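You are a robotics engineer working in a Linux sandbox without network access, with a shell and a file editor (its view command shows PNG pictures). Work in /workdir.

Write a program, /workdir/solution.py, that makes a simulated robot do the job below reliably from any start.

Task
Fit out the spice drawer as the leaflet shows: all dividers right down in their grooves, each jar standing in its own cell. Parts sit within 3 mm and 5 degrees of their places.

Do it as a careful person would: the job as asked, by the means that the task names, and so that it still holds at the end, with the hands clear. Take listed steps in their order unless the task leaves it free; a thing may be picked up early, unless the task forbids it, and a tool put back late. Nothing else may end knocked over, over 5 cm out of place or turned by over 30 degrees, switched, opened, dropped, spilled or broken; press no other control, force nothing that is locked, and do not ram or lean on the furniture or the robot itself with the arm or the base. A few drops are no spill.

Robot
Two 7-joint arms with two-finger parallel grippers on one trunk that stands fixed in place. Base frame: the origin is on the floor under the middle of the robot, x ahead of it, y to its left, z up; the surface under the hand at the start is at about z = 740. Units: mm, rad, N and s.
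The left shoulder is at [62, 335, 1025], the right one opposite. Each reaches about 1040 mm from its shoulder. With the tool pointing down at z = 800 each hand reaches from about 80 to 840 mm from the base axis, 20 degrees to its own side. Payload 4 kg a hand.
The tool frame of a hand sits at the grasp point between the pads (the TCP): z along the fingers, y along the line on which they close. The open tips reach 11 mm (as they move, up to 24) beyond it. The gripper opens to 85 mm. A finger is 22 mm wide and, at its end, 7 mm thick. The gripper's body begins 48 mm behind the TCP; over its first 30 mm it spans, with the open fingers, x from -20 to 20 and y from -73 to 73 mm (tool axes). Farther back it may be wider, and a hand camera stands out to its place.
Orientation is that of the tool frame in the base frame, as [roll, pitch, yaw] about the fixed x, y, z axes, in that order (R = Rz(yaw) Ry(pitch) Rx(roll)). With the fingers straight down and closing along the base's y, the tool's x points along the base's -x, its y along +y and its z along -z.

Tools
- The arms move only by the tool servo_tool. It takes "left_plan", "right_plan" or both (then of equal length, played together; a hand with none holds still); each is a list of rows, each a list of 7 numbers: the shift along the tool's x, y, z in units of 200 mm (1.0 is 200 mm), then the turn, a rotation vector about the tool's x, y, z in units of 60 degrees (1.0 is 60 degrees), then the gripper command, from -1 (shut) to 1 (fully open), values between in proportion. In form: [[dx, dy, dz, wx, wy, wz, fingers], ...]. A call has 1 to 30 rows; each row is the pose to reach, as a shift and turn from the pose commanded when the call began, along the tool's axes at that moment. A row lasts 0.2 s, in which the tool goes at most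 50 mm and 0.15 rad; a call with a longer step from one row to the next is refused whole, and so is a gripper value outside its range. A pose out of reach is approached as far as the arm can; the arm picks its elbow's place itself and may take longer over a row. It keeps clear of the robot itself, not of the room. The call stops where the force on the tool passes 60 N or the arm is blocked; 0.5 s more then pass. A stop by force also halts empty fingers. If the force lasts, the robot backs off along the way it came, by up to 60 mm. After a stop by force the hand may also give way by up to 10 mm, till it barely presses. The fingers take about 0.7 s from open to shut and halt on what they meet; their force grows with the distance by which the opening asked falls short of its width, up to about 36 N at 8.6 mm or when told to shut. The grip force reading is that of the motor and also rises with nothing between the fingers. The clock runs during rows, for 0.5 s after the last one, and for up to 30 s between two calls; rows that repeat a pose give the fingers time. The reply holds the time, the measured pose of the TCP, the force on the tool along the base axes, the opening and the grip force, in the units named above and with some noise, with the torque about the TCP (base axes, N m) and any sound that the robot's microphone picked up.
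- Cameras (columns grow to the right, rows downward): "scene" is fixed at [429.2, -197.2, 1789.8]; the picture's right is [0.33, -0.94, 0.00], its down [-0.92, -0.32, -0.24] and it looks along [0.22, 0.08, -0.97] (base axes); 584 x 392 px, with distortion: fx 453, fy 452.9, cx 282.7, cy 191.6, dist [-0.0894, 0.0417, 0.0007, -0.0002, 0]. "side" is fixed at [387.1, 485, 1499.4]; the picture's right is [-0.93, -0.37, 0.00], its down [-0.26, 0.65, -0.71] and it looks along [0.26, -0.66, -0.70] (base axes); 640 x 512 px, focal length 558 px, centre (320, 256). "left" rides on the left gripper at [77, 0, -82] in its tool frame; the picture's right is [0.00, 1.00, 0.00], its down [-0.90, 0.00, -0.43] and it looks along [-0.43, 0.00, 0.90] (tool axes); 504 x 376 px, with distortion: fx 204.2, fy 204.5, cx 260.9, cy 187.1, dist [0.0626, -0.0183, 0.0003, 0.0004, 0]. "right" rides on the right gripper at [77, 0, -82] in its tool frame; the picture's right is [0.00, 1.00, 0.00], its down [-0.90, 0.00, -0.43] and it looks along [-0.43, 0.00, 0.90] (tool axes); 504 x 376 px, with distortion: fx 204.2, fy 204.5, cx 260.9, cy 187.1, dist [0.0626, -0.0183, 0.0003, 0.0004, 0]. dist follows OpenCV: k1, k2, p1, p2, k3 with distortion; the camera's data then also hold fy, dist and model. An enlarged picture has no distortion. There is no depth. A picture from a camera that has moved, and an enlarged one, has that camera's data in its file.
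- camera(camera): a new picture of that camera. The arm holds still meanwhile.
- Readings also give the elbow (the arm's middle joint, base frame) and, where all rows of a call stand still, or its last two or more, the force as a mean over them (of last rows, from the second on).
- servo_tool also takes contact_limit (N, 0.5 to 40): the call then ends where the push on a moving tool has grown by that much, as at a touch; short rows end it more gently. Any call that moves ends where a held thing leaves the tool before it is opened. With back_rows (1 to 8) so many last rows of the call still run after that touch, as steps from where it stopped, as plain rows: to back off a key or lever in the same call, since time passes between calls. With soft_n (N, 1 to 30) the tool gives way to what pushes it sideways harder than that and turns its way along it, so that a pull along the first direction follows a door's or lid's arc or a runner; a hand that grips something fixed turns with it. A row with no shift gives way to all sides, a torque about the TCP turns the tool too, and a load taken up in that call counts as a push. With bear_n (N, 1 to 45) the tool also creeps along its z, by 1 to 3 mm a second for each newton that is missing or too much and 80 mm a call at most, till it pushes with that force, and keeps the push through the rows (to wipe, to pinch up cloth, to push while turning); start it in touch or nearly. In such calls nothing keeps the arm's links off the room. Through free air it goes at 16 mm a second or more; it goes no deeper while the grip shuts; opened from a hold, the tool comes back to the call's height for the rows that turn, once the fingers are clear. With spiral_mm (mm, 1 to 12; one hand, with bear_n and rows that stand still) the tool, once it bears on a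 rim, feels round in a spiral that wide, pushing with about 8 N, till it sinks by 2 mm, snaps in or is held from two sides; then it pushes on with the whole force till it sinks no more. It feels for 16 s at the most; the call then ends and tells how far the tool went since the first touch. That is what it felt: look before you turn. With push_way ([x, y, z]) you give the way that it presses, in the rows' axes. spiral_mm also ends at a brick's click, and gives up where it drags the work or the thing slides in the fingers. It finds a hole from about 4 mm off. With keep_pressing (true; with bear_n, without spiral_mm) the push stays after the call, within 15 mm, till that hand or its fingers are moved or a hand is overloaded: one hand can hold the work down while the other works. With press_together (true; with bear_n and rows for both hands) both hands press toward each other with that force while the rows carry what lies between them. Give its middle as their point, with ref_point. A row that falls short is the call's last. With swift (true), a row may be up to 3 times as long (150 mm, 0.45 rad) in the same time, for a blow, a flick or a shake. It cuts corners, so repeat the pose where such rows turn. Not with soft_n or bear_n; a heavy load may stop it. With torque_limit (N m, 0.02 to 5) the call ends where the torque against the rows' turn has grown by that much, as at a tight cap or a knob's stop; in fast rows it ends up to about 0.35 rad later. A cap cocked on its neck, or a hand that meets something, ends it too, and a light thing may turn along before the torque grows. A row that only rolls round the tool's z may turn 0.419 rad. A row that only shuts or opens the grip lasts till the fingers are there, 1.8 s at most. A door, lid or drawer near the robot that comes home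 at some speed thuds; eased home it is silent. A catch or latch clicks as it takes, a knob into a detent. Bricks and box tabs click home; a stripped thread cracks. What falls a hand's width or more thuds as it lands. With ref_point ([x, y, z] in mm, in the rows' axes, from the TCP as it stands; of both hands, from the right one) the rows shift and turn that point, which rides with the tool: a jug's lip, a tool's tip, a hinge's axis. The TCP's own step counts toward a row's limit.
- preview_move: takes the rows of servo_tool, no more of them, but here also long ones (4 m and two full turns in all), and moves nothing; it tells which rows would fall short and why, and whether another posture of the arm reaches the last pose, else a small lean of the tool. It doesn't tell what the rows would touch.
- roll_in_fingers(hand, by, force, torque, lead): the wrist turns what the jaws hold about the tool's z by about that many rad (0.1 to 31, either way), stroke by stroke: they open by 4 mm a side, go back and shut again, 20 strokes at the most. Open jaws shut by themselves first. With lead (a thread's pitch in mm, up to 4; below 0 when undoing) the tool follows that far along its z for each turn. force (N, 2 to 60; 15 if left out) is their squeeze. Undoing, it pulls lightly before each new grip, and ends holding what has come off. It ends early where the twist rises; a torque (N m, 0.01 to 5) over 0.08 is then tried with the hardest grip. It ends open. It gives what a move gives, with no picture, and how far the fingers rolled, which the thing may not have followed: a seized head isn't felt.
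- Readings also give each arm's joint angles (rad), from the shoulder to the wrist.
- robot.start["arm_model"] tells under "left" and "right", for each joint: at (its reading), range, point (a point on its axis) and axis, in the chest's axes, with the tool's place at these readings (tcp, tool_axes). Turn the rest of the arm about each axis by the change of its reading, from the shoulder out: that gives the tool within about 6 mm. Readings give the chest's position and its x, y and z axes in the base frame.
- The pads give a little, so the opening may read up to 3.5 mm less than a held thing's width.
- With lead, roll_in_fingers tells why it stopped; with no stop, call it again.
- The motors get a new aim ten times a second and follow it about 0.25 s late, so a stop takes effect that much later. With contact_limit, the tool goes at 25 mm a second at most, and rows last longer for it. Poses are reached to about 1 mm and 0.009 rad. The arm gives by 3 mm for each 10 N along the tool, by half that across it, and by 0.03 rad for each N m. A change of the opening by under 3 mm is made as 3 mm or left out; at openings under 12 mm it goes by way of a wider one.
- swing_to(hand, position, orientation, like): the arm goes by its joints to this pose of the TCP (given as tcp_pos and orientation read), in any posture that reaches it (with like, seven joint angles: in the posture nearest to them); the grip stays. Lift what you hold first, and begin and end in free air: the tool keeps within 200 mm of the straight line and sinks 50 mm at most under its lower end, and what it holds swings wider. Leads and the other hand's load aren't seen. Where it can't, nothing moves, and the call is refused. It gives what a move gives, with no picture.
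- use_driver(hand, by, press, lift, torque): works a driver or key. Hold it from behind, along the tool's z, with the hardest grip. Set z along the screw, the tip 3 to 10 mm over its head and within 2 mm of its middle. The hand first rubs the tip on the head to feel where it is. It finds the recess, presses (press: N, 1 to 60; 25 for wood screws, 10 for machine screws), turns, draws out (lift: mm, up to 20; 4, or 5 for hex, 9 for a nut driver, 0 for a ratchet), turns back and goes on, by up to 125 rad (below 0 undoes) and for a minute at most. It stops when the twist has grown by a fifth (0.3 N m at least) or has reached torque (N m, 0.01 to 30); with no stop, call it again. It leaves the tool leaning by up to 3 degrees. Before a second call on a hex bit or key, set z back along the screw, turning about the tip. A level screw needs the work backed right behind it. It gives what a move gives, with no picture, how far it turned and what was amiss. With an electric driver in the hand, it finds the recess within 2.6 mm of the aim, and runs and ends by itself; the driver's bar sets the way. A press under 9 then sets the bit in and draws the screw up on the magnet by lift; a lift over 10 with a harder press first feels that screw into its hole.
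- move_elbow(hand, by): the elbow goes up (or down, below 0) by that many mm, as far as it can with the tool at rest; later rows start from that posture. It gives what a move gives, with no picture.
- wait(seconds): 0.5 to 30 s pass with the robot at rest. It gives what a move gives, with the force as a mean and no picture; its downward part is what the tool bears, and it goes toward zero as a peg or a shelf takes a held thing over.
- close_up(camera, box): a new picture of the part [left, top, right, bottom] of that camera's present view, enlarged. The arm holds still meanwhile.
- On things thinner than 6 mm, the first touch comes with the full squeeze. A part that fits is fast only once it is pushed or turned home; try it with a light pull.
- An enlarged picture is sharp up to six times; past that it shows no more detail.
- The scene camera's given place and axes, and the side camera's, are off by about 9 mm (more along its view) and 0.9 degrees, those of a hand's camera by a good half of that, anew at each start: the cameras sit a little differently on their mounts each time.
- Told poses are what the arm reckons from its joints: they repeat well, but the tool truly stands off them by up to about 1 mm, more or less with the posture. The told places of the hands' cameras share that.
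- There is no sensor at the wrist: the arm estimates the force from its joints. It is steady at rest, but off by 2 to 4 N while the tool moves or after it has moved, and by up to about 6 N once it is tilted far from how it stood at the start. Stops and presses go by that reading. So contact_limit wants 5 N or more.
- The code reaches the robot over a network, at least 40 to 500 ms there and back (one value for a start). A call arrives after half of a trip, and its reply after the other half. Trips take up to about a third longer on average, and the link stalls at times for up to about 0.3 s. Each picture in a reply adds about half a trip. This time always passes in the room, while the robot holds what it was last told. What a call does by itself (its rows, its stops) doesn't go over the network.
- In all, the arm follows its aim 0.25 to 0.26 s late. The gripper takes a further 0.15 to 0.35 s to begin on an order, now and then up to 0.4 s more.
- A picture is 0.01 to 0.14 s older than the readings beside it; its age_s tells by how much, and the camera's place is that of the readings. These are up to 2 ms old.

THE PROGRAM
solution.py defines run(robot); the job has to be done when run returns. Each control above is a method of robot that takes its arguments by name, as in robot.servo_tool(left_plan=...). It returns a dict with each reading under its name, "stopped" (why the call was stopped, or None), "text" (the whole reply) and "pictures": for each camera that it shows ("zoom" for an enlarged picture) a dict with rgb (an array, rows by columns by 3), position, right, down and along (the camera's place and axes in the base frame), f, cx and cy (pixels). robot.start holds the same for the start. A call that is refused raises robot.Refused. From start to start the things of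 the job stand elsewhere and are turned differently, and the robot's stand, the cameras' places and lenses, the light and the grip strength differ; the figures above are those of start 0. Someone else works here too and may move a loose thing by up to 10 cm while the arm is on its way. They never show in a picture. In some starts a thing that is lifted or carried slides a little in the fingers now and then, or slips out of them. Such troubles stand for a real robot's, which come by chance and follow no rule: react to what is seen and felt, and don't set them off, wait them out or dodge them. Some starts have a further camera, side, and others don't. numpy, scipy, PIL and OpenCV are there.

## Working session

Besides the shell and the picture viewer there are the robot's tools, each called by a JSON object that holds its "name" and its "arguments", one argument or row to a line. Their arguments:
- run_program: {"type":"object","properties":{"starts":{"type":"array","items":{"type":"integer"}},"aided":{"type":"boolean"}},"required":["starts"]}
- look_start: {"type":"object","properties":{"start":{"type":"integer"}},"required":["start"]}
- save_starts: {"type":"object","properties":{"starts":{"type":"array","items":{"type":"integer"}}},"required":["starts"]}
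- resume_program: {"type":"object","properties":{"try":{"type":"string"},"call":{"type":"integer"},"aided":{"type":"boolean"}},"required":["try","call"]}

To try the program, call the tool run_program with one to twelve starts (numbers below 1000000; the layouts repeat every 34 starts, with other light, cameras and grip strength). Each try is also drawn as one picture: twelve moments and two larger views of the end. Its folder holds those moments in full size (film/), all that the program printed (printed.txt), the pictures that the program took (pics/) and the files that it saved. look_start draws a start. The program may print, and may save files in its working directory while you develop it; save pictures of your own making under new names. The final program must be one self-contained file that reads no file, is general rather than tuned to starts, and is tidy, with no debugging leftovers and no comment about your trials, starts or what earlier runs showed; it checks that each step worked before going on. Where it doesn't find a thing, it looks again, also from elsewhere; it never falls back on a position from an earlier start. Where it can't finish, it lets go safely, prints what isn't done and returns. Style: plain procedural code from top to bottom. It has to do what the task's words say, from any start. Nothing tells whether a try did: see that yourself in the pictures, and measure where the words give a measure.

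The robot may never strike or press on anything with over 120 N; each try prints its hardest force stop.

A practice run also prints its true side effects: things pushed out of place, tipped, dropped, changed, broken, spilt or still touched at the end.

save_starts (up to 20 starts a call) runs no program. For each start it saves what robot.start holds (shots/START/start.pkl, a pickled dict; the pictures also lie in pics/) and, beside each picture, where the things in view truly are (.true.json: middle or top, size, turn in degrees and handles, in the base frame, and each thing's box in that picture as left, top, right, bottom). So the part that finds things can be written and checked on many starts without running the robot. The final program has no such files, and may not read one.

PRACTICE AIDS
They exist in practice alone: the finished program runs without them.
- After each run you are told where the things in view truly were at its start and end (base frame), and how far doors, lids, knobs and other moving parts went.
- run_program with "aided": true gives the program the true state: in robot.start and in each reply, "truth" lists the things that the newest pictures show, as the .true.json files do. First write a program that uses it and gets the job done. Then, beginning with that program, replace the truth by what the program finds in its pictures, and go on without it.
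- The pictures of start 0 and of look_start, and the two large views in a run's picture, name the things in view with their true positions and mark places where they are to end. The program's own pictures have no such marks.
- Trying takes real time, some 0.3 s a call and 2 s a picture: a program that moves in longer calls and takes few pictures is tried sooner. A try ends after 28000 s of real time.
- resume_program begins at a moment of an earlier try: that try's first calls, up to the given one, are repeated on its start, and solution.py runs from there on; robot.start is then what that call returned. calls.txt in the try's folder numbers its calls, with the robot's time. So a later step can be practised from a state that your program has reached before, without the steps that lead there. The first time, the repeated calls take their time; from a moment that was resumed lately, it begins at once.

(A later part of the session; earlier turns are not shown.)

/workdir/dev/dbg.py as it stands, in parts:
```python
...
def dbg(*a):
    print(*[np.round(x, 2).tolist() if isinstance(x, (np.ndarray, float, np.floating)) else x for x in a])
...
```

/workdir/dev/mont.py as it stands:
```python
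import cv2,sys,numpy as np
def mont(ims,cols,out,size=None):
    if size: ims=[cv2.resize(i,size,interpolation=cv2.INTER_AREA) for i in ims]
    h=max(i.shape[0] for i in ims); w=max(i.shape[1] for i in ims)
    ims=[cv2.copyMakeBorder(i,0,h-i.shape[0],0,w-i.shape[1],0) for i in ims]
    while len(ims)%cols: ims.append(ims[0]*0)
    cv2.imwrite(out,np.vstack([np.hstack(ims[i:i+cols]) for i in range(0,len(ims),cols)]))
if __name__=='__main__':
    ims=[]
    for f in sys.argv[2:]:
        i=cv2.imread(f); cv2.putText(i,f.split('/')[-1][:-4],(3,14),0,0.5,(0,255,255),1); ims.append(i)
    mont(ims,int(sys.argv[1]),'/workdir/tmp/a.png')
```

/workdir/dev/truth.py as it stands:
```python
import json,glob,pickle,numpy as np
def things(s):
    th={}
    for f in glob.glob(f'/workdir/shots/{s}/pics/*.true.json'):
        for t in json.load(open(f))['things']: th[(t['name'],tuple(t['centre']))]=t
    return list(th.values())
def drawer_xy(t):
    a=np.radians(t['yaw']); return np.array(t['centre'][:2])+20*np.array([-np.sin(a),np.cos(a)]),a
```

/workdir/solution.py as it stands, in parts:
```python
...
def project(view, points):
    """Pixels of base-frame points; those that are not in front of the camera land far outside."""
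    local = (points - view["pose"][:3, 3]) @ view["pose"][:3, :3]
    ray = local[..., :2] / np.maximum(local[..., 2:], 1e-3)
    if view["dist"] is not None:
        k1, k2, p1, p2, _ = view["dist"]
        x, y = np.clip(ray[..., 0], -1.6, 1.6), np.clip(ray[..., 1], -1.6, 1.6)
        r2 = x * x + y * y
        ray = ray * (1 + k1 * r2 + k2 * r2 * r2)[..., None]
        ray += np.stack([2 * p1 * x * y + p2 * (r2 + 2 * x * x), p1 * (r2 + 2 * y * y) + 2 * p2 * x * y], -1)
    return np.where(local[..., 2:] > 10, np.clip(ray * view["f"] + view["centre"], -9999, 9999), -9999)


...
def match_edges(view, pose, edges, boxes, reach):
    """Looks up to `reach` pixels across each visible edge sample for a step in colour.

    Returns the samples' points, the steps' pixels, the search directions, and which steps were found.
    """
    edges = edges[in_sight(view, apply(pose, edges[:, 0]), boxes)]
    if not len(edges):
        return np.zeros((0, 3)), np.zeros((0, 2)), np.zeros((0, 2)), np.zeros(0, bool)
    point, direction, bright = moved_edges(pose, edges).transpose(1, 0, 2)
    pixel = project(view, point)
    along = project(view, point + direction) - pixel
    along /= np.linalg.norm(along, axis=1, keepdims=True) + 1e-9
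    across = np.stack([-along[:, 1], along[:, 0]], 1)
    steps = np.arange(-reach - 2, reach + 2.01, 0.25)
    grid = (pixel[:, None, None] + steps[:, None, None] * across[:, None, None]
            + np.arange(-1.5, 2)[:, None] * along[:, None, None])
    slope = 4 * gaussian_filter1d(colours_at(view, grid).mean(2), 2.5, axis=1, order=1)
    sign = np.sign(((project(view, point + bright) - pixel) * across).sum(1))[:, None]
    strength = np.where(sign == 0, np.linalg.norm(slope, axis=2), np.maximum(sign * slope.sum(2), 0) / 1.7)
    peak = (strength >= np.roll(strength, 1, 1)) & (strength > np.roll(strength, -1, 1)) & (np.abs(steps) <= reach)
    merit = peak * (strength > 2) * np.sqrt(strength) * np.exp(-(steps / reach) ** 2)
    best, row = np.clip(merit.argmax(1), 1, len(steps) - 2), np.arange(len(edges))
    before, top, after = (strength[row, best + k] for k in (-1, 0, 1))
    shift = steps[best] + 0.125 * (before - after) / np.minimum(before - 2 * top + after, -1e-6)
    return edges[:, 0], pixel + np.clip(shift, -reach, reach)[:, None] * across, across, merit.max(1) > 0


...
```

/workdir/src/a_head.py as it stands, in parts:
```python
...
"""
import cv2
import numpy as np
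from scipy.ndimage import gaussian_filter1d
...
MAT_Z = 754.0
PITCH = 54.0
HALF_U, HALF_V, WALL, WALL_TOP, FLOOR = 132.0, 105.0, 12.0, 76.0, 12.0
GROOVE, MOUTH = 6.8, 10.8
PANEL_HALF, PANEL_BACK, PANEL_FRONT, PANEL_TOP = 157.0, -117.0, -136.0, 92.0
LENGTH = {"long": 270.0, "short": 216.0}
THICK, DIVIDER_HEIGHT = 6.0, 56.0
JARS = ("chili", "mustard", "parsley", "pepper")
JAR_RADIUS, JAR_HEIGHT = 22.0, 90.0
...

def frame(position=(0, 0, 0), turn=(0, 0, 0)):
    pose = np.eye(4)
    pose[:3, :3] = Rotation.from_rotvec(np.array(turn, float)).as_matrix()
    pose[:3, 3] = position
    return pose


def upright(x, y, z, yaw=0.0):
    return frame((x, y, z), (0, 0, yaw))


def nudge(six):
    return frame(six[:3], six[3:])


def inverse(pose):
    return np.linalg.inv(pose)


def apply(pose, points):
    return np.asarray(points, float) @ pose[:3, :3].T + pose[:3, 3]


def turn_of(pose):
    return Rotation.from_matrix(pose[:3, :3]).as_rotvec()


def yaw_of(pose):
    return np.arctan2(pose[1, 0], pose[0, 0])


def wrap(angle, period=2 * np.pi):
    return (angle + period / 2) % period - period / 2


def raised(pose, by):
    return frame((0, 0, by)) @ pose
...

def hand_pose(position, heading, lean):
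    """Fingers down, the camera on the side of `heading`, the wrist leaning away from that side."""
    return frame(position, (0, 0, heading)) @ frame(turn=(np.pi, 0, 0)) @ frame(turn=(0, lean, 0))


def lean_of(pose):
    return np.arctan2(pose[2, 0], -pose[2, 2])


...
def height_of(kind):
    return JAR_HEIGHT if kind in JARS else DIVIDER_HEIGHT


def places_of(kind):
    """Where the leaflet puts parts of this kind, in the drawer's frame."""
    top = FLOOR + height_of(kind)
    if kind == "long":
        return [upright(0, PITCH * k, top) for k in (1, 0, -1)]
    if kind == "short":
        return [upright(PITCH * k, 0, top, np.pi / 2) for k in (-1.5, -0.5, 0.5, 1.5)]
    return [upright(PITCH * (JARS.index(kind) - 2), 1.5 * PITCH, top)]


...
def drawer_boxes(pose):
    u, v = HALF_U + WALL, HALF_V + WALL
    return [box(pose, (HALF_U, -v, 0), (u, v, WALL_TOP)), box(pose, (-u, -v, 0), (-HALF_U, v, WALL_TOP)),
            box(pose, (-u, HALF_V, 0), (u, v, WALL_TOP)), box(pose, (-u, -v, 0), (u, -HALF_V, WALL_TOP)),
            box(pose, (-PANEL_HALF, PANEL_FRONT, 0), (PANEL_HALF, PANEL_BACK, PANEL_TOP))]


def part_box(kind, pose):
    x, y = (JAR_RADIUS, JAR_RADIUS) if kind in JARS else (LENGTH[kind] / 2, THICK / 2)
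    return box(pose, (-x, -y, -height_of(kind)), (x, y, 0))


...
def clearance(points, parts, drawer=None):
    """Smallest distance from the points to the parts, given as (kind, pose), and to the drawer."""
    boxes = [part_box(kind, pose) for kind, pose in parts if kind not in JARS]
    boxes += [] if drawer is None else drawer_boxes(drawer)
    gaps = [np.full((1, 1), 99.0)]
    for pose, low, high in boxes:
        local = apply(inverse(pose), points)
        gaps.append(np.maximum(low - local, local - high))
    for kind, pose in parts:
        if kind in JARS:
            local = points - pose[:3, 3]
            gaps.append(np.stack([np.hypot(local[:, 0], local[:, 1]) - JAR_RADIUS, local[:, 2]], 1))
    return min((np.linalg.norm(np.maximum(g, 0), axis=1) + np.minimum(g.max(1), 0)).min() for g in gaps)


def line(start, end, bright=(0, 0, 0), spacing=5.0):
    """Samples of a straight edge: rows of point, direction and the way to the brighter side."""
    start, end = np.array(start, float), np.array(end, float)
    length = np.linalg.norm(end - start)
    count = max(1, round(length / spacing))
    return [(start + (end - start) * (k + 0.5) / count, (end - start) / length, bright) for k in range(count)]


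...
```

View /workdir/tmp/a.png

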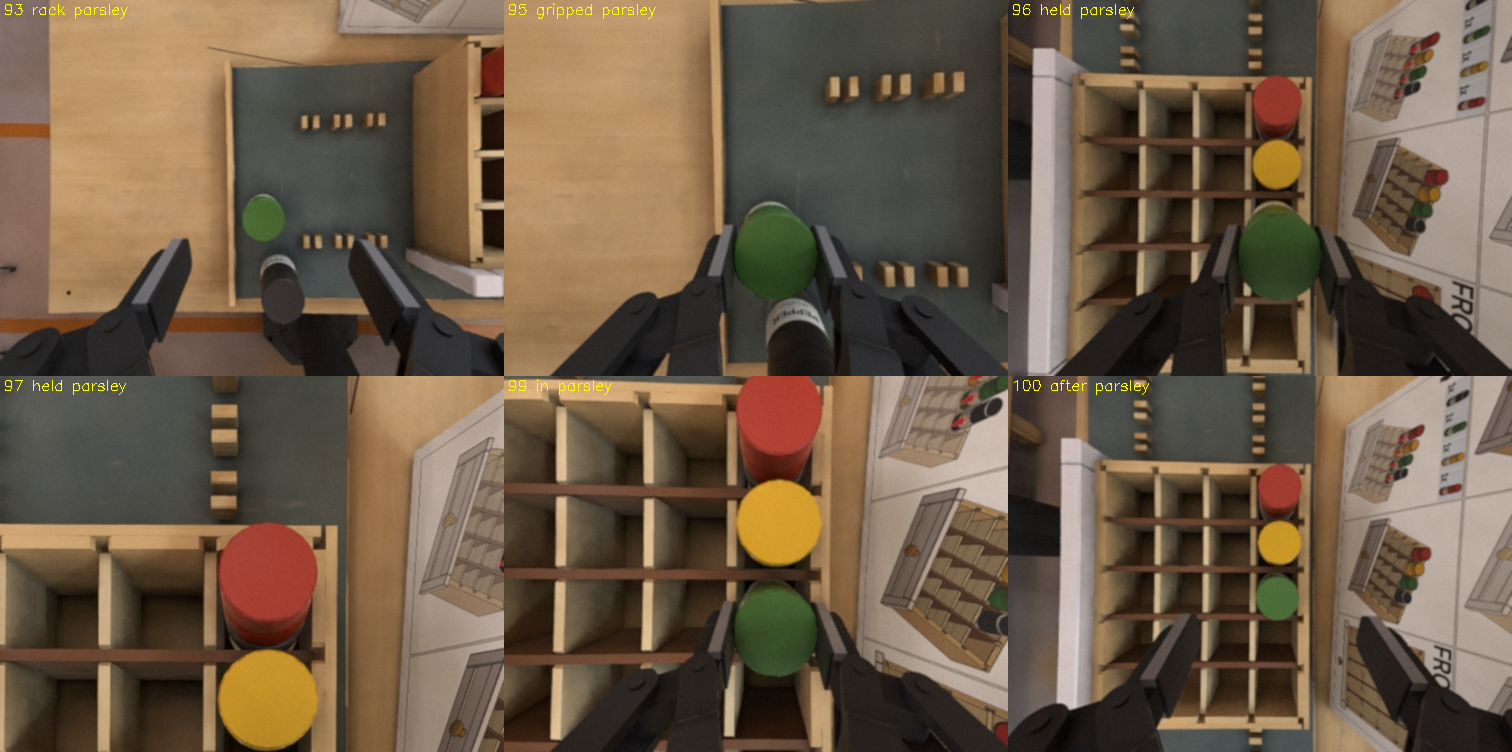

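```bash
cd /workdir && mkdir -p old && cp -r src old/src1 && cp -r dev old/dev1 && python3 - <<'E'
s=open('src/a_head.py').read()
head=s[:s.index('def line(')]
head=head.replace('import cv2\n','from itertools import product\n\nimport cv2\n').replace('THICK, DIVIDER_HEIGHT','SLOTS = {"long": (-81.0, -27.0, 27.0, 81.0), "short": (-54.0, 0.0, 54.0)}\nTHICK, DIVIDER_HEIGHT',1)
head=head.replace('''def frame(position=(0, 0, 0), turn=(0, 0, 0)):
    pose = np.eye(4)
    pose[:3, :3] = Rotation.from_rotvec(np.array(turn, float)).as_matrix()
    pose[:3, 3] = position
    return pose


def upright(x, y, z, yaw=0.0):
    return frame((x, y, z), (0, 0, yaw))


def nudge(six):
    return frame(six[:3], six[3:])
''','''def nudge(six):
    """The pose, or stack of poses, for a shift and a rotation vector."""
    six = np.array(six, float)
    pose = np.tile(np.eye(4), (*six.shape[:-1], 1, 1))
    turn = Rotation.from_rotvec(six[..., 3:].reshape(-1, 3)).as_matrix()
    pose[..., :3, :3], pose[..., :3, 3] = turn.reshape(*six.shape[:-1], 3, 3), six[..., :3]
    return pose


def frame(position=(0, 0, 0), turn=(0, 0, 0)):
    return nudge([*position, *turn])


def upright(x, y, z, yaw=0.0):
    return frame((x, y, z), (0, 0, yaw))


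def grid(*values):
    """The poses for all combinations of these values of the six freedoms."""
    return nudge(np.stack(np.meshgrid(*values), -1).reshape(-1, 6))


def spread(limit, step):
    return step * np.arange(-int(limit / step), int(limit / step) + 1)
''')
head=head.replace('''def hand_pose(position, heading, lean):
    """Fingers down, the camera on the side of `heading`, the wrist leaning away from that side."""
    return frame(position, (0, 0, heading)) @ frame(turn=(np.pi, 0, 0)) @ frame(turn=(0, lean, 0))


def lean_of(pose):
    return np.arctan2(pose[2, 0], -pose[2, 2])
''','''def hand_pose(position, heading, lean, cant=0.0):
    """Fingers down, the camera on the side of `heading`, the wrist leaning away from that side and canted."""
    pose = frame(position)
    pose[:3, :3] = Rotation.from_euler("xyz", (np.pi + cant, -lean, heading)).as_matrix()
    return pose


def angles_of(pose):
    """Heading, lean and cant of a hand."""
    return np.array([yaw_of(pose), np.arcsin(np.clip(pose[2, 0], -1, 1)), np.arctan2(-pose[2, 1], -pose[2, 2])])
''')
head=head.replace('''def places_of(kind):''','''def width_across(kind):
    return 2 * JAR_RADIUS if kind in JARS else THICK


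def middle_of(kind, pose):
    return pose[..., :3, 3] - height_of(kind) / 2 * pose[..., :3, 2]


def places_of(kind):''')
head=head.replace('''            local = points - pose[:3, 3]
            gaps.append(np.stack([np.hypot(local[:, 0], local[:, 1]) - JAR_RADIUS, local[:, 2]], 1))
''','''            x, y, z = apply(inverse(pose), points).T
            gaps.append(np.stack([np.hypot(x, y) - JAR_RADIUS, np.maximum(z, -JAR_HEIGHT - z)], 1))
''').replace('''    gaps = [np.full((1, 1), 99.0)]
''','''    gaps = [points[:, 2:] - MAT_Z]
''').replace('"""Smallest distance from the points to the parts, given as (kind, pose), and to the drawer."""','"""Smallest distance from the points to the mat, the parts, given as (kind, pose), and the drawer."""')
tail='''def line(start, end, faces=((0, 0, 1), (0, 0, 1)), bright=(0, 0, 0), spacing=5.0):
    """Samples of a straight edge: rows of point, direction, way to the brighter side, and the two faces' normals."""
    start, end = np.array(start, float), np.array(end, float)
    length = np.linalg.norm(end - start)
    count = max(1, round(length / spacing))
    return [(start + (end - start) * (k + 0.5) / count, (end - start) / length, bright, *faces)
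            for k in range(count)]


def moved_edges(pose, edges):
    edges = edges @ pose[:3, :3].T
    edges[:, 0] += pose[:3, 3]
    return edges


def divider_edges(kind):
    """All edges of a divider and of its slots."""
    half, rows, (x, y, z) = LENGTH[kind] / 2, [], np.eye(3)
    slots_up = 1 if kind == "long" else -1
    for up in (1, -1):
        level = (up - 1) * DIVIDER_HEIGHT / 2 * z
        mouths = [slot + side * MOUTH / 2 for slot in SLOTS[kind] for side in (-1, 1) if up == slots_up]
        ends = sorted([-half, half] + mouths)
        for start, end in zip(ends[::2], ends[1::2]):
            for side, at in ((-1, start), (1, end)):
                rim = level + side * THICK / 2 * y
                rows += line(rim + (start + 2) * x, rim + (end - 2) * x, (up * z, side * y), spacing=7)
                rows += line(level + at * x - y, level + at * x + y, (up * z, up * z), spacing=0.7)
    for face, side in product((-1, 1), (-1, 1)):
        middle = face * THICK / 2 * y - DIVIDER_HEIGHT / 2 * z
        corner = middle + side * half * x
        rows += line(corner - 25 * z, corner + 25 * z, (face * y, side * x), spacing=4)
        for slot in SLOTS[kind]:
            flank = middle + (slot + side * GROOVE / 2) * x
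            rows += line(flank + slots_up * 4 * z, flank + slots_up * 24 * z, (face * y, face * y), spacing=7)
    return np.array(rows, float)


def jar_edges():
    """Both rims of a jar and its flanks, as they show to a camera on the side of its x."""
    rows, z = [], np.array([0, 0, 1.0])
    for angle in np.radians(np.arange(0, 360, 8)):
        out = np.array([np.cos(angle), np.sin(angle), 0])
        rows += [(JAR_RADIUS * out + (up - 1) * JAR_HEIGHT / 2 * z, np.cross(z, out), 0 * z, up * z, out)
                 for up in (1, -1)]
    for side in (-1, 1):
        out = np.array([0.17, side * 0.985, 0])
        rows += line(JAR_RADIUS * out - 3 * z, JAR_RADIUS * out - (JAR_HEIGHT - 3) * z, (out, out), spacing=4)
    return np.array(rows, float)


def part_edges(kind):
    return jar_edges() if kind in JARS else divider_edges(kind)


def drawer_edges(fitted):
    """Rims, front panel and empty grooves of the drawer, and the tops of the dividers that are fitted in it."""
    rows, taken = [], [place[:2, 3] for kind, place in fitted if kind not in JARS]
    for across, along, half, cells in ((0, 1, HALF_U, 4), (1, 0, HALF_V, 5)):
        out, side_way, up = np.eye(3)[[across, along, 2]]
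        for side in (-1, 1):
            face, end = side * half * out, (cells * PITCH / 2 - 4) * side_way
            if across == 0 or side == 1:
                rim = face + side * WALL * out + WALL_TOP * up
                rows += line(rim - end, rim + end, bright=-side * out)
            for k in np.arange(cells) - (cells - 1) / 2:
                middle = face + k * PITCH * side_way + WALL_TOP * up
                rows += line(middle - 19 * side_way, middle + 19 * side_way, bright=side * out)
            for k in np.arange(cells - 1) - (cells - 2) / 2:
                empty = all(np.linalg.norm(k * PITCH * side_way[:2] - xy) > 1 for xy in taken)
                for flank in (-1, 1) if empty else ():
                    foot = face + (k * PITCH + flank * GROOVE / 2) * side_way
                    rows += line(foot + 25 * up, foot + (WALL_TOP - 7) * up, [-side * out] * 2, flank * side_way)
    rows += line((-150, PANEL_BACK, PANEL_TOP), (150, PANEL_BACK, PANEL_TOP), bright=(0, -1, 0), spacing=7)
    rows += line((-150, PANEL_FRONT, PANEL_TOP), (150, PANEL_FRONT, PANEL_TOP), spacing=7)
    for side in (-1, 1):
        rows += line((side * PANEL_HALF, PANEL_FRONT + 3, PANEL_TOP), (side * PANEL_HALF, PANEL_BACK - 3, PANEL_TOP),
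                     bright=(-side, 0, 0), spacing=3)
    edges = [np.array(rows, float)]
    for kind, place in fitted:
        if kind not in JARS:
            top = divider_edges(kind)
            top = top[(top[:, 0, 2] == 0) & (top[:, 1, 0] == 1)][::3]
            top[:, 2] = -top[:, 4] * (kind == "long")
            edges.append(moved_edges(place, top))
    return np.concatenate(edges)
'''
open('src/a_head.py','w').write(head+tail)
E
cat > src/b_see.py <<'E'


# ---------------------------------------------------------------- pictures

def make_view(picture, mount=np.eye(4), hands=()):
    """An undistorted picture with its camera's pose as told and as corrected; `hands` are boxes that hide things."""
    left, _, right = np.linalg.svd(np.array([picture["right"], picture["down"], picture["along"]]).T)
    told = frame(picture["position"])
    told[:3, :3] = left @ right
    image, size = picture["rgb"].astype(np.float32), picture["rgb"].shape[1::-1]
    f, centre = np.array([picture["f"], picture.get("fy", picture["f"])]), np.array([picture["cx"], picture["cy"]]) - 0.5
    inside = np.pad(np.ones((size[1] - 8, size[0] - 8), np.uint8), 4)
    if picture.get("dist") is not None:
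        lens = np.array([[f[0], 0, centre[0]], [0, f[1], centre[1]], [0, 0, 1]])
        maps = cv2.initUndistortRectifyMap(lens, np.array(picture["dist"], float), None, lens, size, cv2.CV_32FC1)
        image = cv2.remap(image, *maps, cv2.INTER_CUBIC, borderMode=cv2.BORDER_REPLICATE)
        inside &= cv2.remap(inside, *maps, cv2.INTER_NEAREST)
    return {"told": told, "pose": told @ mount, "image": image, "inside": inside > 0, "f": f, "centre": centre,
            "hands": list(hands)}


def project(view, points):
    """Pixels of base-frame points; those that are not in front of the camera land far outside."""
    local = (points - view["pose"][:3, 3]) @ view["pose"][:3, :3]
    pixels = local[..., :2] / np.maximum(local[..., 2:], 1e-3) * view["f"] + view["centre"]
    return np.where(local[..., 2:] > 10, np.clip(pixels, -9999, 9999), -9999)


def pixel_index(view, pixels):
    rows, columns = view["inside"].shape
    return (np.clip(pixels[..., 1] + 0.5, 0, rows - 1).astype(int),
            np.clip(pixels[..., 0] + 0.5, 0, columns - 1).astype(int))


def colours_at(view, pixels):
    flat = pixels.reshape(len(pixels), -1, 2).astype(np.float32)
    colours = cv2.remap(view["image"], flat, None, cv2.INTER_LINEAR, borderMode=cv2.BORDER_REPLICATE)
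    return colours.reshape(*pixels.shape[:-1], 3)


def in_sight(view, points, boxes=()):
    """Which points lie inside the picture with neither a hand nor one of the boxes before them."""
    seen = view["inside"][pixel_index(view, project(view, points))]
    for pose, low, high in [*boxes, *view["hands"]]:
        to_box = inverse(pose)
        start = apply(to_box, points)
        way = apply(to_box, view["pose"][:3, 3]) - start + 1e-9
        first, second = (low + 0.3 - start) / way, (high - 0.3 - start) / way
        enter, leave = np.minimum(first, second).max(1), np.maximum(first, second).min(1)
        seen &= (leave <= np.maximum(enter, 0)) | (enter >= 1)
    return seen


def model_of(kind):
    return {"edges": part_edges(kind), "round": kind in JARS, "boxes": []}


def drawer_model(fitted):
    return {"edges": drawer_edges(fitted), "round": False,
            "boxes": drawer_boxes(np.eye(4)) + [part_box(kind, place) for kind, place in fitted]}


def facing(view, model, poses):
    """The camera's place in a model's frame, the spin that turns a round model to it, and which edges face it."""
    eye = ((view["pose"][:3, 3] - poses[:, :3, 3])[:, None] @ poses[:, :3, :3])[:, 0]
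    spin = np.tile(np.eye(4), (len(poses), 1, 1))
    if model["round"]:
        away = np.hypot(eye[:, 0], eye[:, 1]) + 1e-9
        spin[:, 0, 0], spin[:, 1, 0] = eye[:, :2].T / away
        spin[:, 1, 1], spin[:, 0, 1] = spin[:, 0, 0], -spin[:, 1, 0]
        eye = np.stack([away, 0 * away, eye[:, 2]], 1)
    point, _, _, one, other = model["edges"].transpose(1, 0, 2)
    return spin, (eye @ one.T > (point * one).sum(1)) | (eye @ other.T > (point * other).sum(1))


def edge_distances(view):
    """For each of eight directions, every pixel's distance from the nearest edge of that direction."""
    if "distances" not in view:
        smooth = cv2.GaussianBlur(40 * np.log(np.maximum(view["image"], 0) + 25), (0, 0), 0.9)
        dx, dy = cv2.Sobel(smooth, -1, 1, 0), cv2.Sobel(smooth, -1, 0, 1)
        strongest = np.hypot(dx, dy).argmax(2)[..., None]
        dx, dy = (np.take_along_axis(d, strongest, 2)[..., 0] for d in (dx, dy))
        edges = cv2.Canny((16 * dx).astype(np.int16), (16 * dy).astype(np.int16), 70, 130, L2gradient=True) > 0
        angle = np.arctan2(dx, -dy)
        masks = [edges & (np.abs(wrap(angle - k * np.pi / 8, np.pi)) < 0.33) for k in range(8)]
        view["distances"] = np.array([cv2.distanceTransform((~mask).astype(np.uint8), cv2.DIST_L2, 3)
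                                      for mask in masks])
    return view["distances"]


def score_poses(views, model, poses, tolerance):
    """For each pose, by how much better than chance the pictures have edges within `tolerance` mm of the model's."""
    total, count = np.zeros(len(poses)), np.zeros(len(poses))
    point, direction = model["edges"][:, :2].transpose(1, 2, 0).astype(np.float32)
    for view in views:
        to_camera = inverse(view["pose"])
        reach = max(1.5, tolerance * view["f"][0] / max(np.median(apply(to_camera, poses[:, :3, 3])[:, 2]), 80))
        near = np.clip(1 - edge_distances(view) / reach, 0, 1)
        near = np.array([layer - 0.7 * cv2.blur(layer, (int(4 * reach + 9),) * 2) for layer in near])
        for first in range(0, len(poses), 4000):
            some = slice(first, first + 4000)
            spin, seen = facing(view, model, poses[some])
            local = (to_camera @ poses[some] @ spin).astype(np.float32)
            where, way = local[:, :3, :3] @ point + local[:, :3, 3:], local[:, :3, :3] @ direction
            ray = where[:, :2] / np.maximum(where[:, 2:], 1)
            way = way[:, :2] - ray * way[:, 2:]
            layer = np.rint(np.arctan2(way[:, 1], way[:, 0]) * (8 / np.pi)).astype(int) % 8
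            row, column = pixel_index(view, ray.transpose(0, 2, 1) * view["f"] + view["centre"])
            inside = view["inside"][row, column]
            total[some] += (near[layer, row, column] * (seen & inside)).sum(1)
            count[some] += (seen & inside).sum(1) + 0.5 * (seen & ~inside).sum(1)
    return total / (count + 1)


def thinned(model, samples):
    return {**model, "edges": model["edges"][np.linspace(0, len(model["edges"]) - 1, samples).astype(int)]}


def search(views, model, poses, wander, tolerance, keep=12):
    """The best matches among the poses, each of another place, and each improved by steps of up to `wander`."""
    scores, chosen = score_poses(views, thinned(model, 90), poses, tolerance), []
    order = np.argsort(-scores)[:20000]
    marks = poses[order, :3] @ np.array([[0, 0, 0, 1], [0, 0, -50, 1], [0 if model["round"] else 80, 0, 0, 1]]).T
    left = np.ones(len(order), bool)
    while left.any() and len(chosen) < keep:
        chosen.append(order[left.argmax()])
        left &= np.linalg.norm(marks - marks[left.argmax()], axis=1).max(1) > 1.5 * tolerance
    poses, dice = poses[chosen], np.random.default_rng(0)
    for scale in (0.7, 0.5, 0.5, 0.35, 0.25, 0.2, 0.12, 0.08):
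        steps = dice.normal(size=(40, 6)) * wander * scale * (dice.random((40, 6)) < 0.6)
        tried = poses[:, None] @ nudge(np.r_[np.zeros((1, 6)), steps])
        scores = score_poses(views, model, tried.reshape(-1, 4, 4), tolerance * max(scale, 0.25))
        scores = scores.reshape(len(poses), -1)
        poses = tried[np.arange(len(poses)), scores.argmax(1)]
    return poses[np.argsort(-scores.max(1))]


def match_edges(view, pose, model, boxes, reach):
    """Looks up to `reach` pixels across each visible edge sample for a step in colour.

    Returns the samples' points, the steps' pixels, the search directions, and which steps were found.
    """
    spin, seen = facing(view, model, pose[None])
    edges = moved_edges(spin[0], model["edges"][seen[0]])
    boxes = [*boxes, *((pose @ place, low, high) for place, low, high in model["boxes"])]
    edges = edges[in_sight(view, apply(pose, edges[:, 0]), boxes)]
    if not len(edges):
        return np.zeros((0, 3)), np.zeros((0, 2)), np.zeros((0, 2)), np.zeros(0, bool)
    point, direction, bright = moved_edges(pose, edges).transpose(1, 0, 2)[:3]
    pixel = project(view, point)
    along = project(view, point + direction) - pixel
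    along /= np.linalg.norm(along, axis=1, keepdims=True) + 1e-9
    across = np.stack([-along[:, 1], along[:, 0]], 1)
    steps = np.arange(-reach - 2, reach + 2.01, 0.25)
    strips = (pixel[:, None, None] + steps[:, None, None] * across[:, None, None]
              + np.arange(-1.5, 2)[:, None] * along[:, None, None])
    slope = 4 * gaussian_filter1d(colours_at(view, strips).mean(2), 2.5, axis=1, order=1)
    sign = np.sign(((project(view, point + bright) - pixel) * across).sum(1))[:, None]
    strength = np.where(sign == 0, np.linalg.norm(slope, axis=2), np.maximum(sign * slope.sum(2), 0) / 1.7)
    peak = (strength >= np.roll(strength, 1, 1)) & (strength > np.roll(strength, -1, 1)) & (np.abs(steps) <= reach)
    merit = peak * (strength > 2.5) * np.sqrt(strength) * np.exp(-(steps / reach) ** 2)
    best, row = np.clip(merit.argmax(1), 1, len(steps) - 2), np.arange(len(edges))
    before, top, after = (strength[row, best + k] for k in (-1, 0, 1))
    shift = steps[best] + 0.125 * (before - after) / np.minimum(before - 2 * top + after, -1e-6)
    return edges[:, 0], pixel + np.clip(shift, -reach, reach)[:, None] * across, across, merit.max(1) > 0


def edge_misses(view, pose, matches):
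    points, pixels, across, found = matches
    return ((project(view, apply(pose, points[found])) - pixels[found]) * across[found]).sum(1)


def fit_pose(views, model, guess, slack, boxes=(), reaches=(4, 3, 2, 2)):
    """Moves a model from `guess` onto the pictures' edges; `slack` is how far each of its six freedoms may be off.

    Returns the pose and the share of the visible edge samples that then agree.
    """
    slack, change = np.array(slack, float), np.zeros(6)

    def misses(x):
        pose = guess @ nudge(x * slack)
        return np.concatenate([edge_misses(view, pose, found) for view, found in zip(views, matches)])

    for reach in reaches:
        matches = [match_edges(view, guess @ nudge(change * slack), model, boxes, reach) for view in views]
        if sum(found[3].sum() for found in matches) < 15:
            return guess, 0.0
        for _ in range(3):
            miss = misses(change)
            slope = np.stack([(misses(change + 0.01 * axis) - miss) / 0.01 for axis in np.eye(6)], 1)
            weight = 4 * min(1, 100 / len(miss)) / (1 + (3 * miss / reach) ** 2)
            change -= np.linalg.solve(slope.T * weight @ slope + np.eye(6), slope.T * weight @ miss + change)
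    agreeing = (np.abs(misses(change)) < 0.9).sum()
    return guess @ nudge(change * slack), agreeing / sum(len(found[3]) for found in matches)


def best_fit(views, model, poses, slack, boxes=()):
    return max((fit_pose(views, model, pose, slack, boxes) for pose in poses), key=lambda fit: fit[1])


def solve_mount(views, poses, model, drawer):
    """The camera's offset on its mount, and the drawer's pose, that suit its poses in all views together."""
    slack = np.array([6, 6, 6, 0.012, 0.012, 0.012, 50, 50, 1.0, 0.002, 0.002, 0.3])
    matches = [match_edges(view, pose, model, (), 2) for view, pose in zip(views, poses)]

    def misses(x):
        mount, pose = nudge((x * slack)[:6]), drawer @ nudge((x * slack)[6:])
        return np.concatenate([edge_misses({**view, "pose": view["told"] @ mount}, pose, found)
                               for view, found in zip(views, matches)] + [3 * x])

    x = least_squares(misses, np.zeros(12), loss="soft_l1", f_scale=1.0).x
    return nudge((x * slack)[:6]), drawer @ nudge((x * slack)[6:]), np.percentile(np.abs(misses(x)), 85)
E
cat > dev/lib.py <<'E'
import sys,pickle,time,glob,json
sys.path.insert(0,'/workdir/dev')
src=''.join(open(f).read() for f in sorted(glob.glob('/workdir/src/*.py')))
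exec(compile(src,'SRC','exec')); exec(open('/workdir/dev/dbg.py').read())
from mont import mont
from truth import things
np.set_printoptions(precision=2,suppress=True,linewidth=200)
def tdrawer(ts):
    t=[t for t in ts if t['name']=='spice drawer'][0]
    return upright(*t['centre'][:2],MAT_Z,np.radians(t['yaw']))@frame((0,20,0))
def draw(view,items,scale=2):
    im=cv2.resize(np.clip(view['image'],0,255).astype(np.uint8)[:,:,::-1],None,fx=scale,fy=scale,interpolation=cv2.INTER_CUBIC).copy()
    for model,pose,col in items:
        spin,seen=facing(view,model,pose[None]); p=apply(pose@spin[0],model['edges'][seen[0],0])
        p=p[in_sight(view,p,[(pose@a,b,c) for a,b,c in model['boxes']])]
        for x,y in (project(view,p)+0.5)*scale-0.5: cv2.circle(im,(int(round(x)),int(round(y))),1 if scale>1 else 0,col,-1)
    return im
E
cat > dev/t_drawer.py <<'E'
from lib import *
model=drawer_model([])
for s in range(0,34):
    st=pickle.load(open(f'/workdir/shots/{s}/start.pkl','rb'))
    v=make_view(st['pictures']['scene']); T=tdrawer(things(s))
    t0=time.time()
    poses=grid(np.arange(450,860,12),np.arange(-300,200,12),MAT_Z,0,0,np.radians(np.arange(0,360,5)))
    c=search([v],model,poses,np.array([8,8,4,0,0,0.05]),12)
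    fits=sorted([fit_pose([v],model,p,(10,10,15,0.01,0.01,0.05)) for p in c[:6]],key=lambda f:-f[1])
    print(s,round(time.time()-t0,1),six(inverse(T)@fits[0][0]),np.array([f[1] for f in fits]), round(np.degrees(wrap(yaw_of(c[0])-yaw_of(T)))))
E
cd dev && python3 t_drawer.py
```

```text
0 0.9 [ 17.83   1.89 -21.83  -0.26  -0.54  -0.64] [0.95 0.76 0.76 0.5  0.49 0.44] -1
1 0.9 [17.92 -2.11 -1.96  0.04 -0.67 -0.02] [0.92 0.92 0.74 0.74 0.74 0.49] 0
2 0.8 [-17.13   1.51 -10.42  -0.02   0.08   0.78] [0.93 0.93 0.74 0.74 0.44 0.41] 1
3 0.8 [-25.41 -12.6   -3.26  -0.22   0.53   0.39] [0.97 0.97 0.73 0.52 0.5  0.42] 0
4 0.8 [-3.39 11.38 -2.98  0.12 -0.13 -0.07] [0.87 0.87 0.63 0.63 0.47 0.44] 0
5 0.8 [ -8.4  -26.02  -3.2   -0.31   0.13   1.29] [0.55 0.41 0.35 0.34 0.32 0.28] 1
6 0.8 [-17.4    0.76  -6.5   -0.15   0.76  -0.61] [0.79 0.64 0.49 0.44 0.43 0.41] -1
7 0.8 [-18.57 -16.79 -10.8   -0.63   0.99   0.64] [0.84 0.61 0.6  0.6  0.5  0.31] 1
8 0.8 [ 15.76 -19.8    9.69  -0.59  -0.13   0.08] [0.84 0.84 0.64 0.46 0.45 0.34] 0
9 0.9 [ 7.49 -1.41  4.35 -0.08 -0.36 -0.8 ] [0.79 0.79 0.79 0.64 0.52 0.51] -1
10 0.8 [ 3.81 -1.68  6.36  0.04  0.22  0.9 ] [0.92 0.75 0.57 0.53 0.52 0.51] 1
11 0.8 [-18.87   5.09  -3.13   0.67   0.19   0.02] [0.78 0.6  0.59 0.59 0.58 0.56] 0
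12 0.8 [ -6.75  -6.27 -25.55  -0.42  -0.3    0.25] [0.93 0.69 0.59 0.57 0.52 0.43] 0
13 0.8 [  6.19  -9.41 -15.07  -0.3   -0.24   0.42] [0.96 0.74 0.74 0.59 0.58 0.25] 0
14 0.8 [  9.89  -0.78 -14.21  -0.02   0.15   0.35] [0.89 0.67 0.67 0.38 0.33 0.26] 1
15 0.8 [  7.56 -16.24  -5.74  -0.76  -1.15   0.3 ] [0.94 0.94 0.72 0.72 0.68 0.59] 1
16 0.8 [16.96 -8.15  6.   -0.45 -0.71 -0.18] [0.87 0.87 0.67 0.66 0.61 0.49] 0
17 0.8 [-11.68 -11.21  18.01   0.2    0.02  -0.3 ] [0.86 0.57 0.56 0.55 0.52 0.39] -180
18 0.7 [-30.92   1.41  -7.06  -0.06   1.14   0.69] [0.94 0.94 0.94 0.72 0.54 0.47] 0
19 0.7 [-0.19  3.27  4.12  0.21  0.67  0.61] [0.84 0.84 0.84 0.74 0.46 0.42] 0
20 0.8 [1.77 3.26 6.63 0.19 0.07 0.15] [0.77 0.77 0.61 0.59 0.52 0.51] 1
21 0.8 [-15.96  23.63   3.34   0.19   0.01   1.23] [0.83 0.83 0.71 0.71 0.54 0.45] 1
22 0.8 [ 13.43 -10.63 -22.7    0.07   0.07   0.4 ] [0.76 0.63 0.54 0.52 0.47 0.42] 0
23 0.8 [12.28  5.62 -9.4  -0.02 -0.23 -0.22] [0.76 0.76 0.52 0.46 0.41 0.32] 0
24 0.8 [-16.19  -1.39  -8.52  -0.4    0.97  -0.15] [0.81 0.63 0.54 0.46 0.44 0.41] 0
25 0.8 [ -1.61 -19.64  12.93  -0.32   0.28  -0.18] [0.91 0.91 0.73 0.73 0.56 0.4 ] 0
26 0.8 [-7.52 15.29  0.51  0.13  0.12  0.44] [0.88 0.88 0.88 0.67 0.66 0.61] 1
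27 0.8 [ -5.6    7.75 -12.91   0.28  -0.12  -0.2 ] [0.79 0.68 0.67 0.67 0.61 0.38] 0
28 0.8 [12.63 -9.52  6.5  -0.09 -0.06  0.13] [0.89 0.67 0.58 0.52 0.51 0.45] 0
29 0.8 [17.3  11.81  7.18  0.46 -0.6  -0.42] [0.96 0.96 0.8  0.8  0.56 0.5 ] -1
30 0.8 [19.67 -8.98  0.32 -0.3   0.36  1.41] [0.69 0.69 0.49 0.25 0.23 0.21] 1
31 0.9 [ -0.82 -18.72 -23.63  -0.87   0.23   0.01] [0.84 0.83 0.71 0.68 0.4  0.35] 0
32 0.8 [ 10.43 -13.05   9.    -0.25  -0.63   0.11] [0.88 0.64 0.64 0.64 0.53 0.43] 0
33 0.9 [ 4.14  9.78 -2.15 -0.08  0.35  0.23] [0.89 0.89 0.89 0.64 0.54 0.37] 0
```

```bash
cd /workdir/dev && cat > t_col.py <<'E'
from lib import *
model=drawer_model([]); S={}
for s in range(34):
  st=pickle.load(open(f'/workdir/shots/{s}/start.pkl','rb')); ts=things(s); T=tdrawer(ts)
  for cam in ('scene','side','left','right'):
    if cam not in st['pictures']: continue
    v=make_view(st['pictures'][cam])
    c=search([v],model,T@grid(spread(36,6),spread(36,6),0,0,0,spread(0.03,0.03)),np.array([6,6,6,0,0,0.02]),8,4)
    D,sh=best_fit([v],model,c,(10,10,15,0.004,0.004,0.05))
    if sh<0.7 or in_sight(v,apply(D,model['edges'][:,0])).mean()<0.5: continue
    v['pose']=T@inverse(D)@v['pose']
    seen={(t['name'],tuple(t['centre'])) for t in json.load(open(f'/workdir/shots/{s}/pics/000_{cam}.true.json'))['things']}
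    def col(p):
        p=p[in_sight(v,p)]
        return np.median(colours_at(v,project(v,p)[None])[0],0) if len(p)>3 else None
    add=lambda k,c: c is not None and S.setdefault(k,[]).append(c)
    add('panel',col(apply(T,[(x,-126,92) for x in range(-140,141,20)])))
    add('rim',col(apply(T,[(x,111,76) for x in (-108,-54,0,54,108)])))
    for t in ts:
        if (t['name'],tuple(t['centre'])) not in seen: continue
        k=t['name'].split()[0]
        if k in JARS or k in LENGTH:
            P=upright(*t['centre'][:2],t['foot_top_z'][1],np.radians(t['yaw']))
            if not in_sight(v,P[None,:3,3],drawer_boxes(T))[0]: continue
            m=model_of(k); c=search([v],m,P@grid(spread(9,3),spread(9,3),0,0,0,0),np.array([3,3,0,0,0,0.01]),4,2)
            P,sh=best_fit([v],m,c,(4,4,2,.001,.001,.02),drawer_boxes(T))
            if sh<0.55: continue
            pts=[(x,y,0) for x in (-9,0,9) for y in (-9,0,9)] if k in JARS else [(x,0,0) for x in (-100,-65,-54,-44,-10,0,10,44,54,65,100)]
            add(k,col(apply(P,pts)))
        elif 'board' in t['name']: add('mat',col(apply(upright(*t['centre'][:2],754,np.radians(t['yaw'])),[(x,y,0) for x in (-350,-260,-220,220,260,350) for y in (-150,150)])))
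for k,c in S.items():
    c=np.array(c); q=lambda a: np.percentile(a,[0,4,50,96,100])
    print(k.ljust(8),len(c),'r/g',q(np.log(c[:,0]/c[:,1])),'b/g',q(np.log((c[:,2]+1)/c[:,1])),'max',q(c.max(1)).astype(int))
E
python3 t_col.py
```

```text
panel    101 r/g [-0.04 -0.    0.06  0.13  0.14] b/g [-0.17 -0.09 -0.03  0.03  0.04] max [ 32 171 224 254 254]
rim      101 r/g [0.06 0.12 0.21 0.26 0.3 ] b/g [-0.44 -0.42 -0.35 -0.22 -0.03] max [ 32  57 211 250 255]
long     298 r/g [0.03 0.05 0.12 0.17 0.32] b/g [-0.58 -0.29 -0.22 -0.16 -0.14] max [ 49 165 221 255 261]
short    359 r/g [-0.02  0.16  0.29  0.42  1.19] b/g [-1.35 -0.37 -0.21 -0.08  0.04] max [ 23  70 115 157 178]
chili    93 r/g [0.43 0.78 0.99 1.1  1.16] b/g [-0.33 -0.3  -0.22 -0.03  0.03] max [ 60 131 182 216 230]
mustard  87 r/g [0.12 0.19 0.29 0.34 0.36] b/g [-1.58 -1.46 -1.19 -0.86 -0.48] max [144 167 222 253 254]
parsley  85 r/g [-0.45 -0.38 -0.28 -0.15  0.15] b/g [-0.76 -0.74 -0.64 -0.49 -0.  ] max [ 47  85 119 147 150]
pepper   76 r/g [-0.08  0.06  0.14  0.21  0.22] b/g [-0.21 -0.15 -0.08  0.02  0.03] max [ 40  48  73 101 111]
mat      81 r/g [-0.14 -0.1  -0.    0.09  0.11] b/g [-0.38 -0.24 -0.1   0.    0.03] max [ 52  65  84 108 117]
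```

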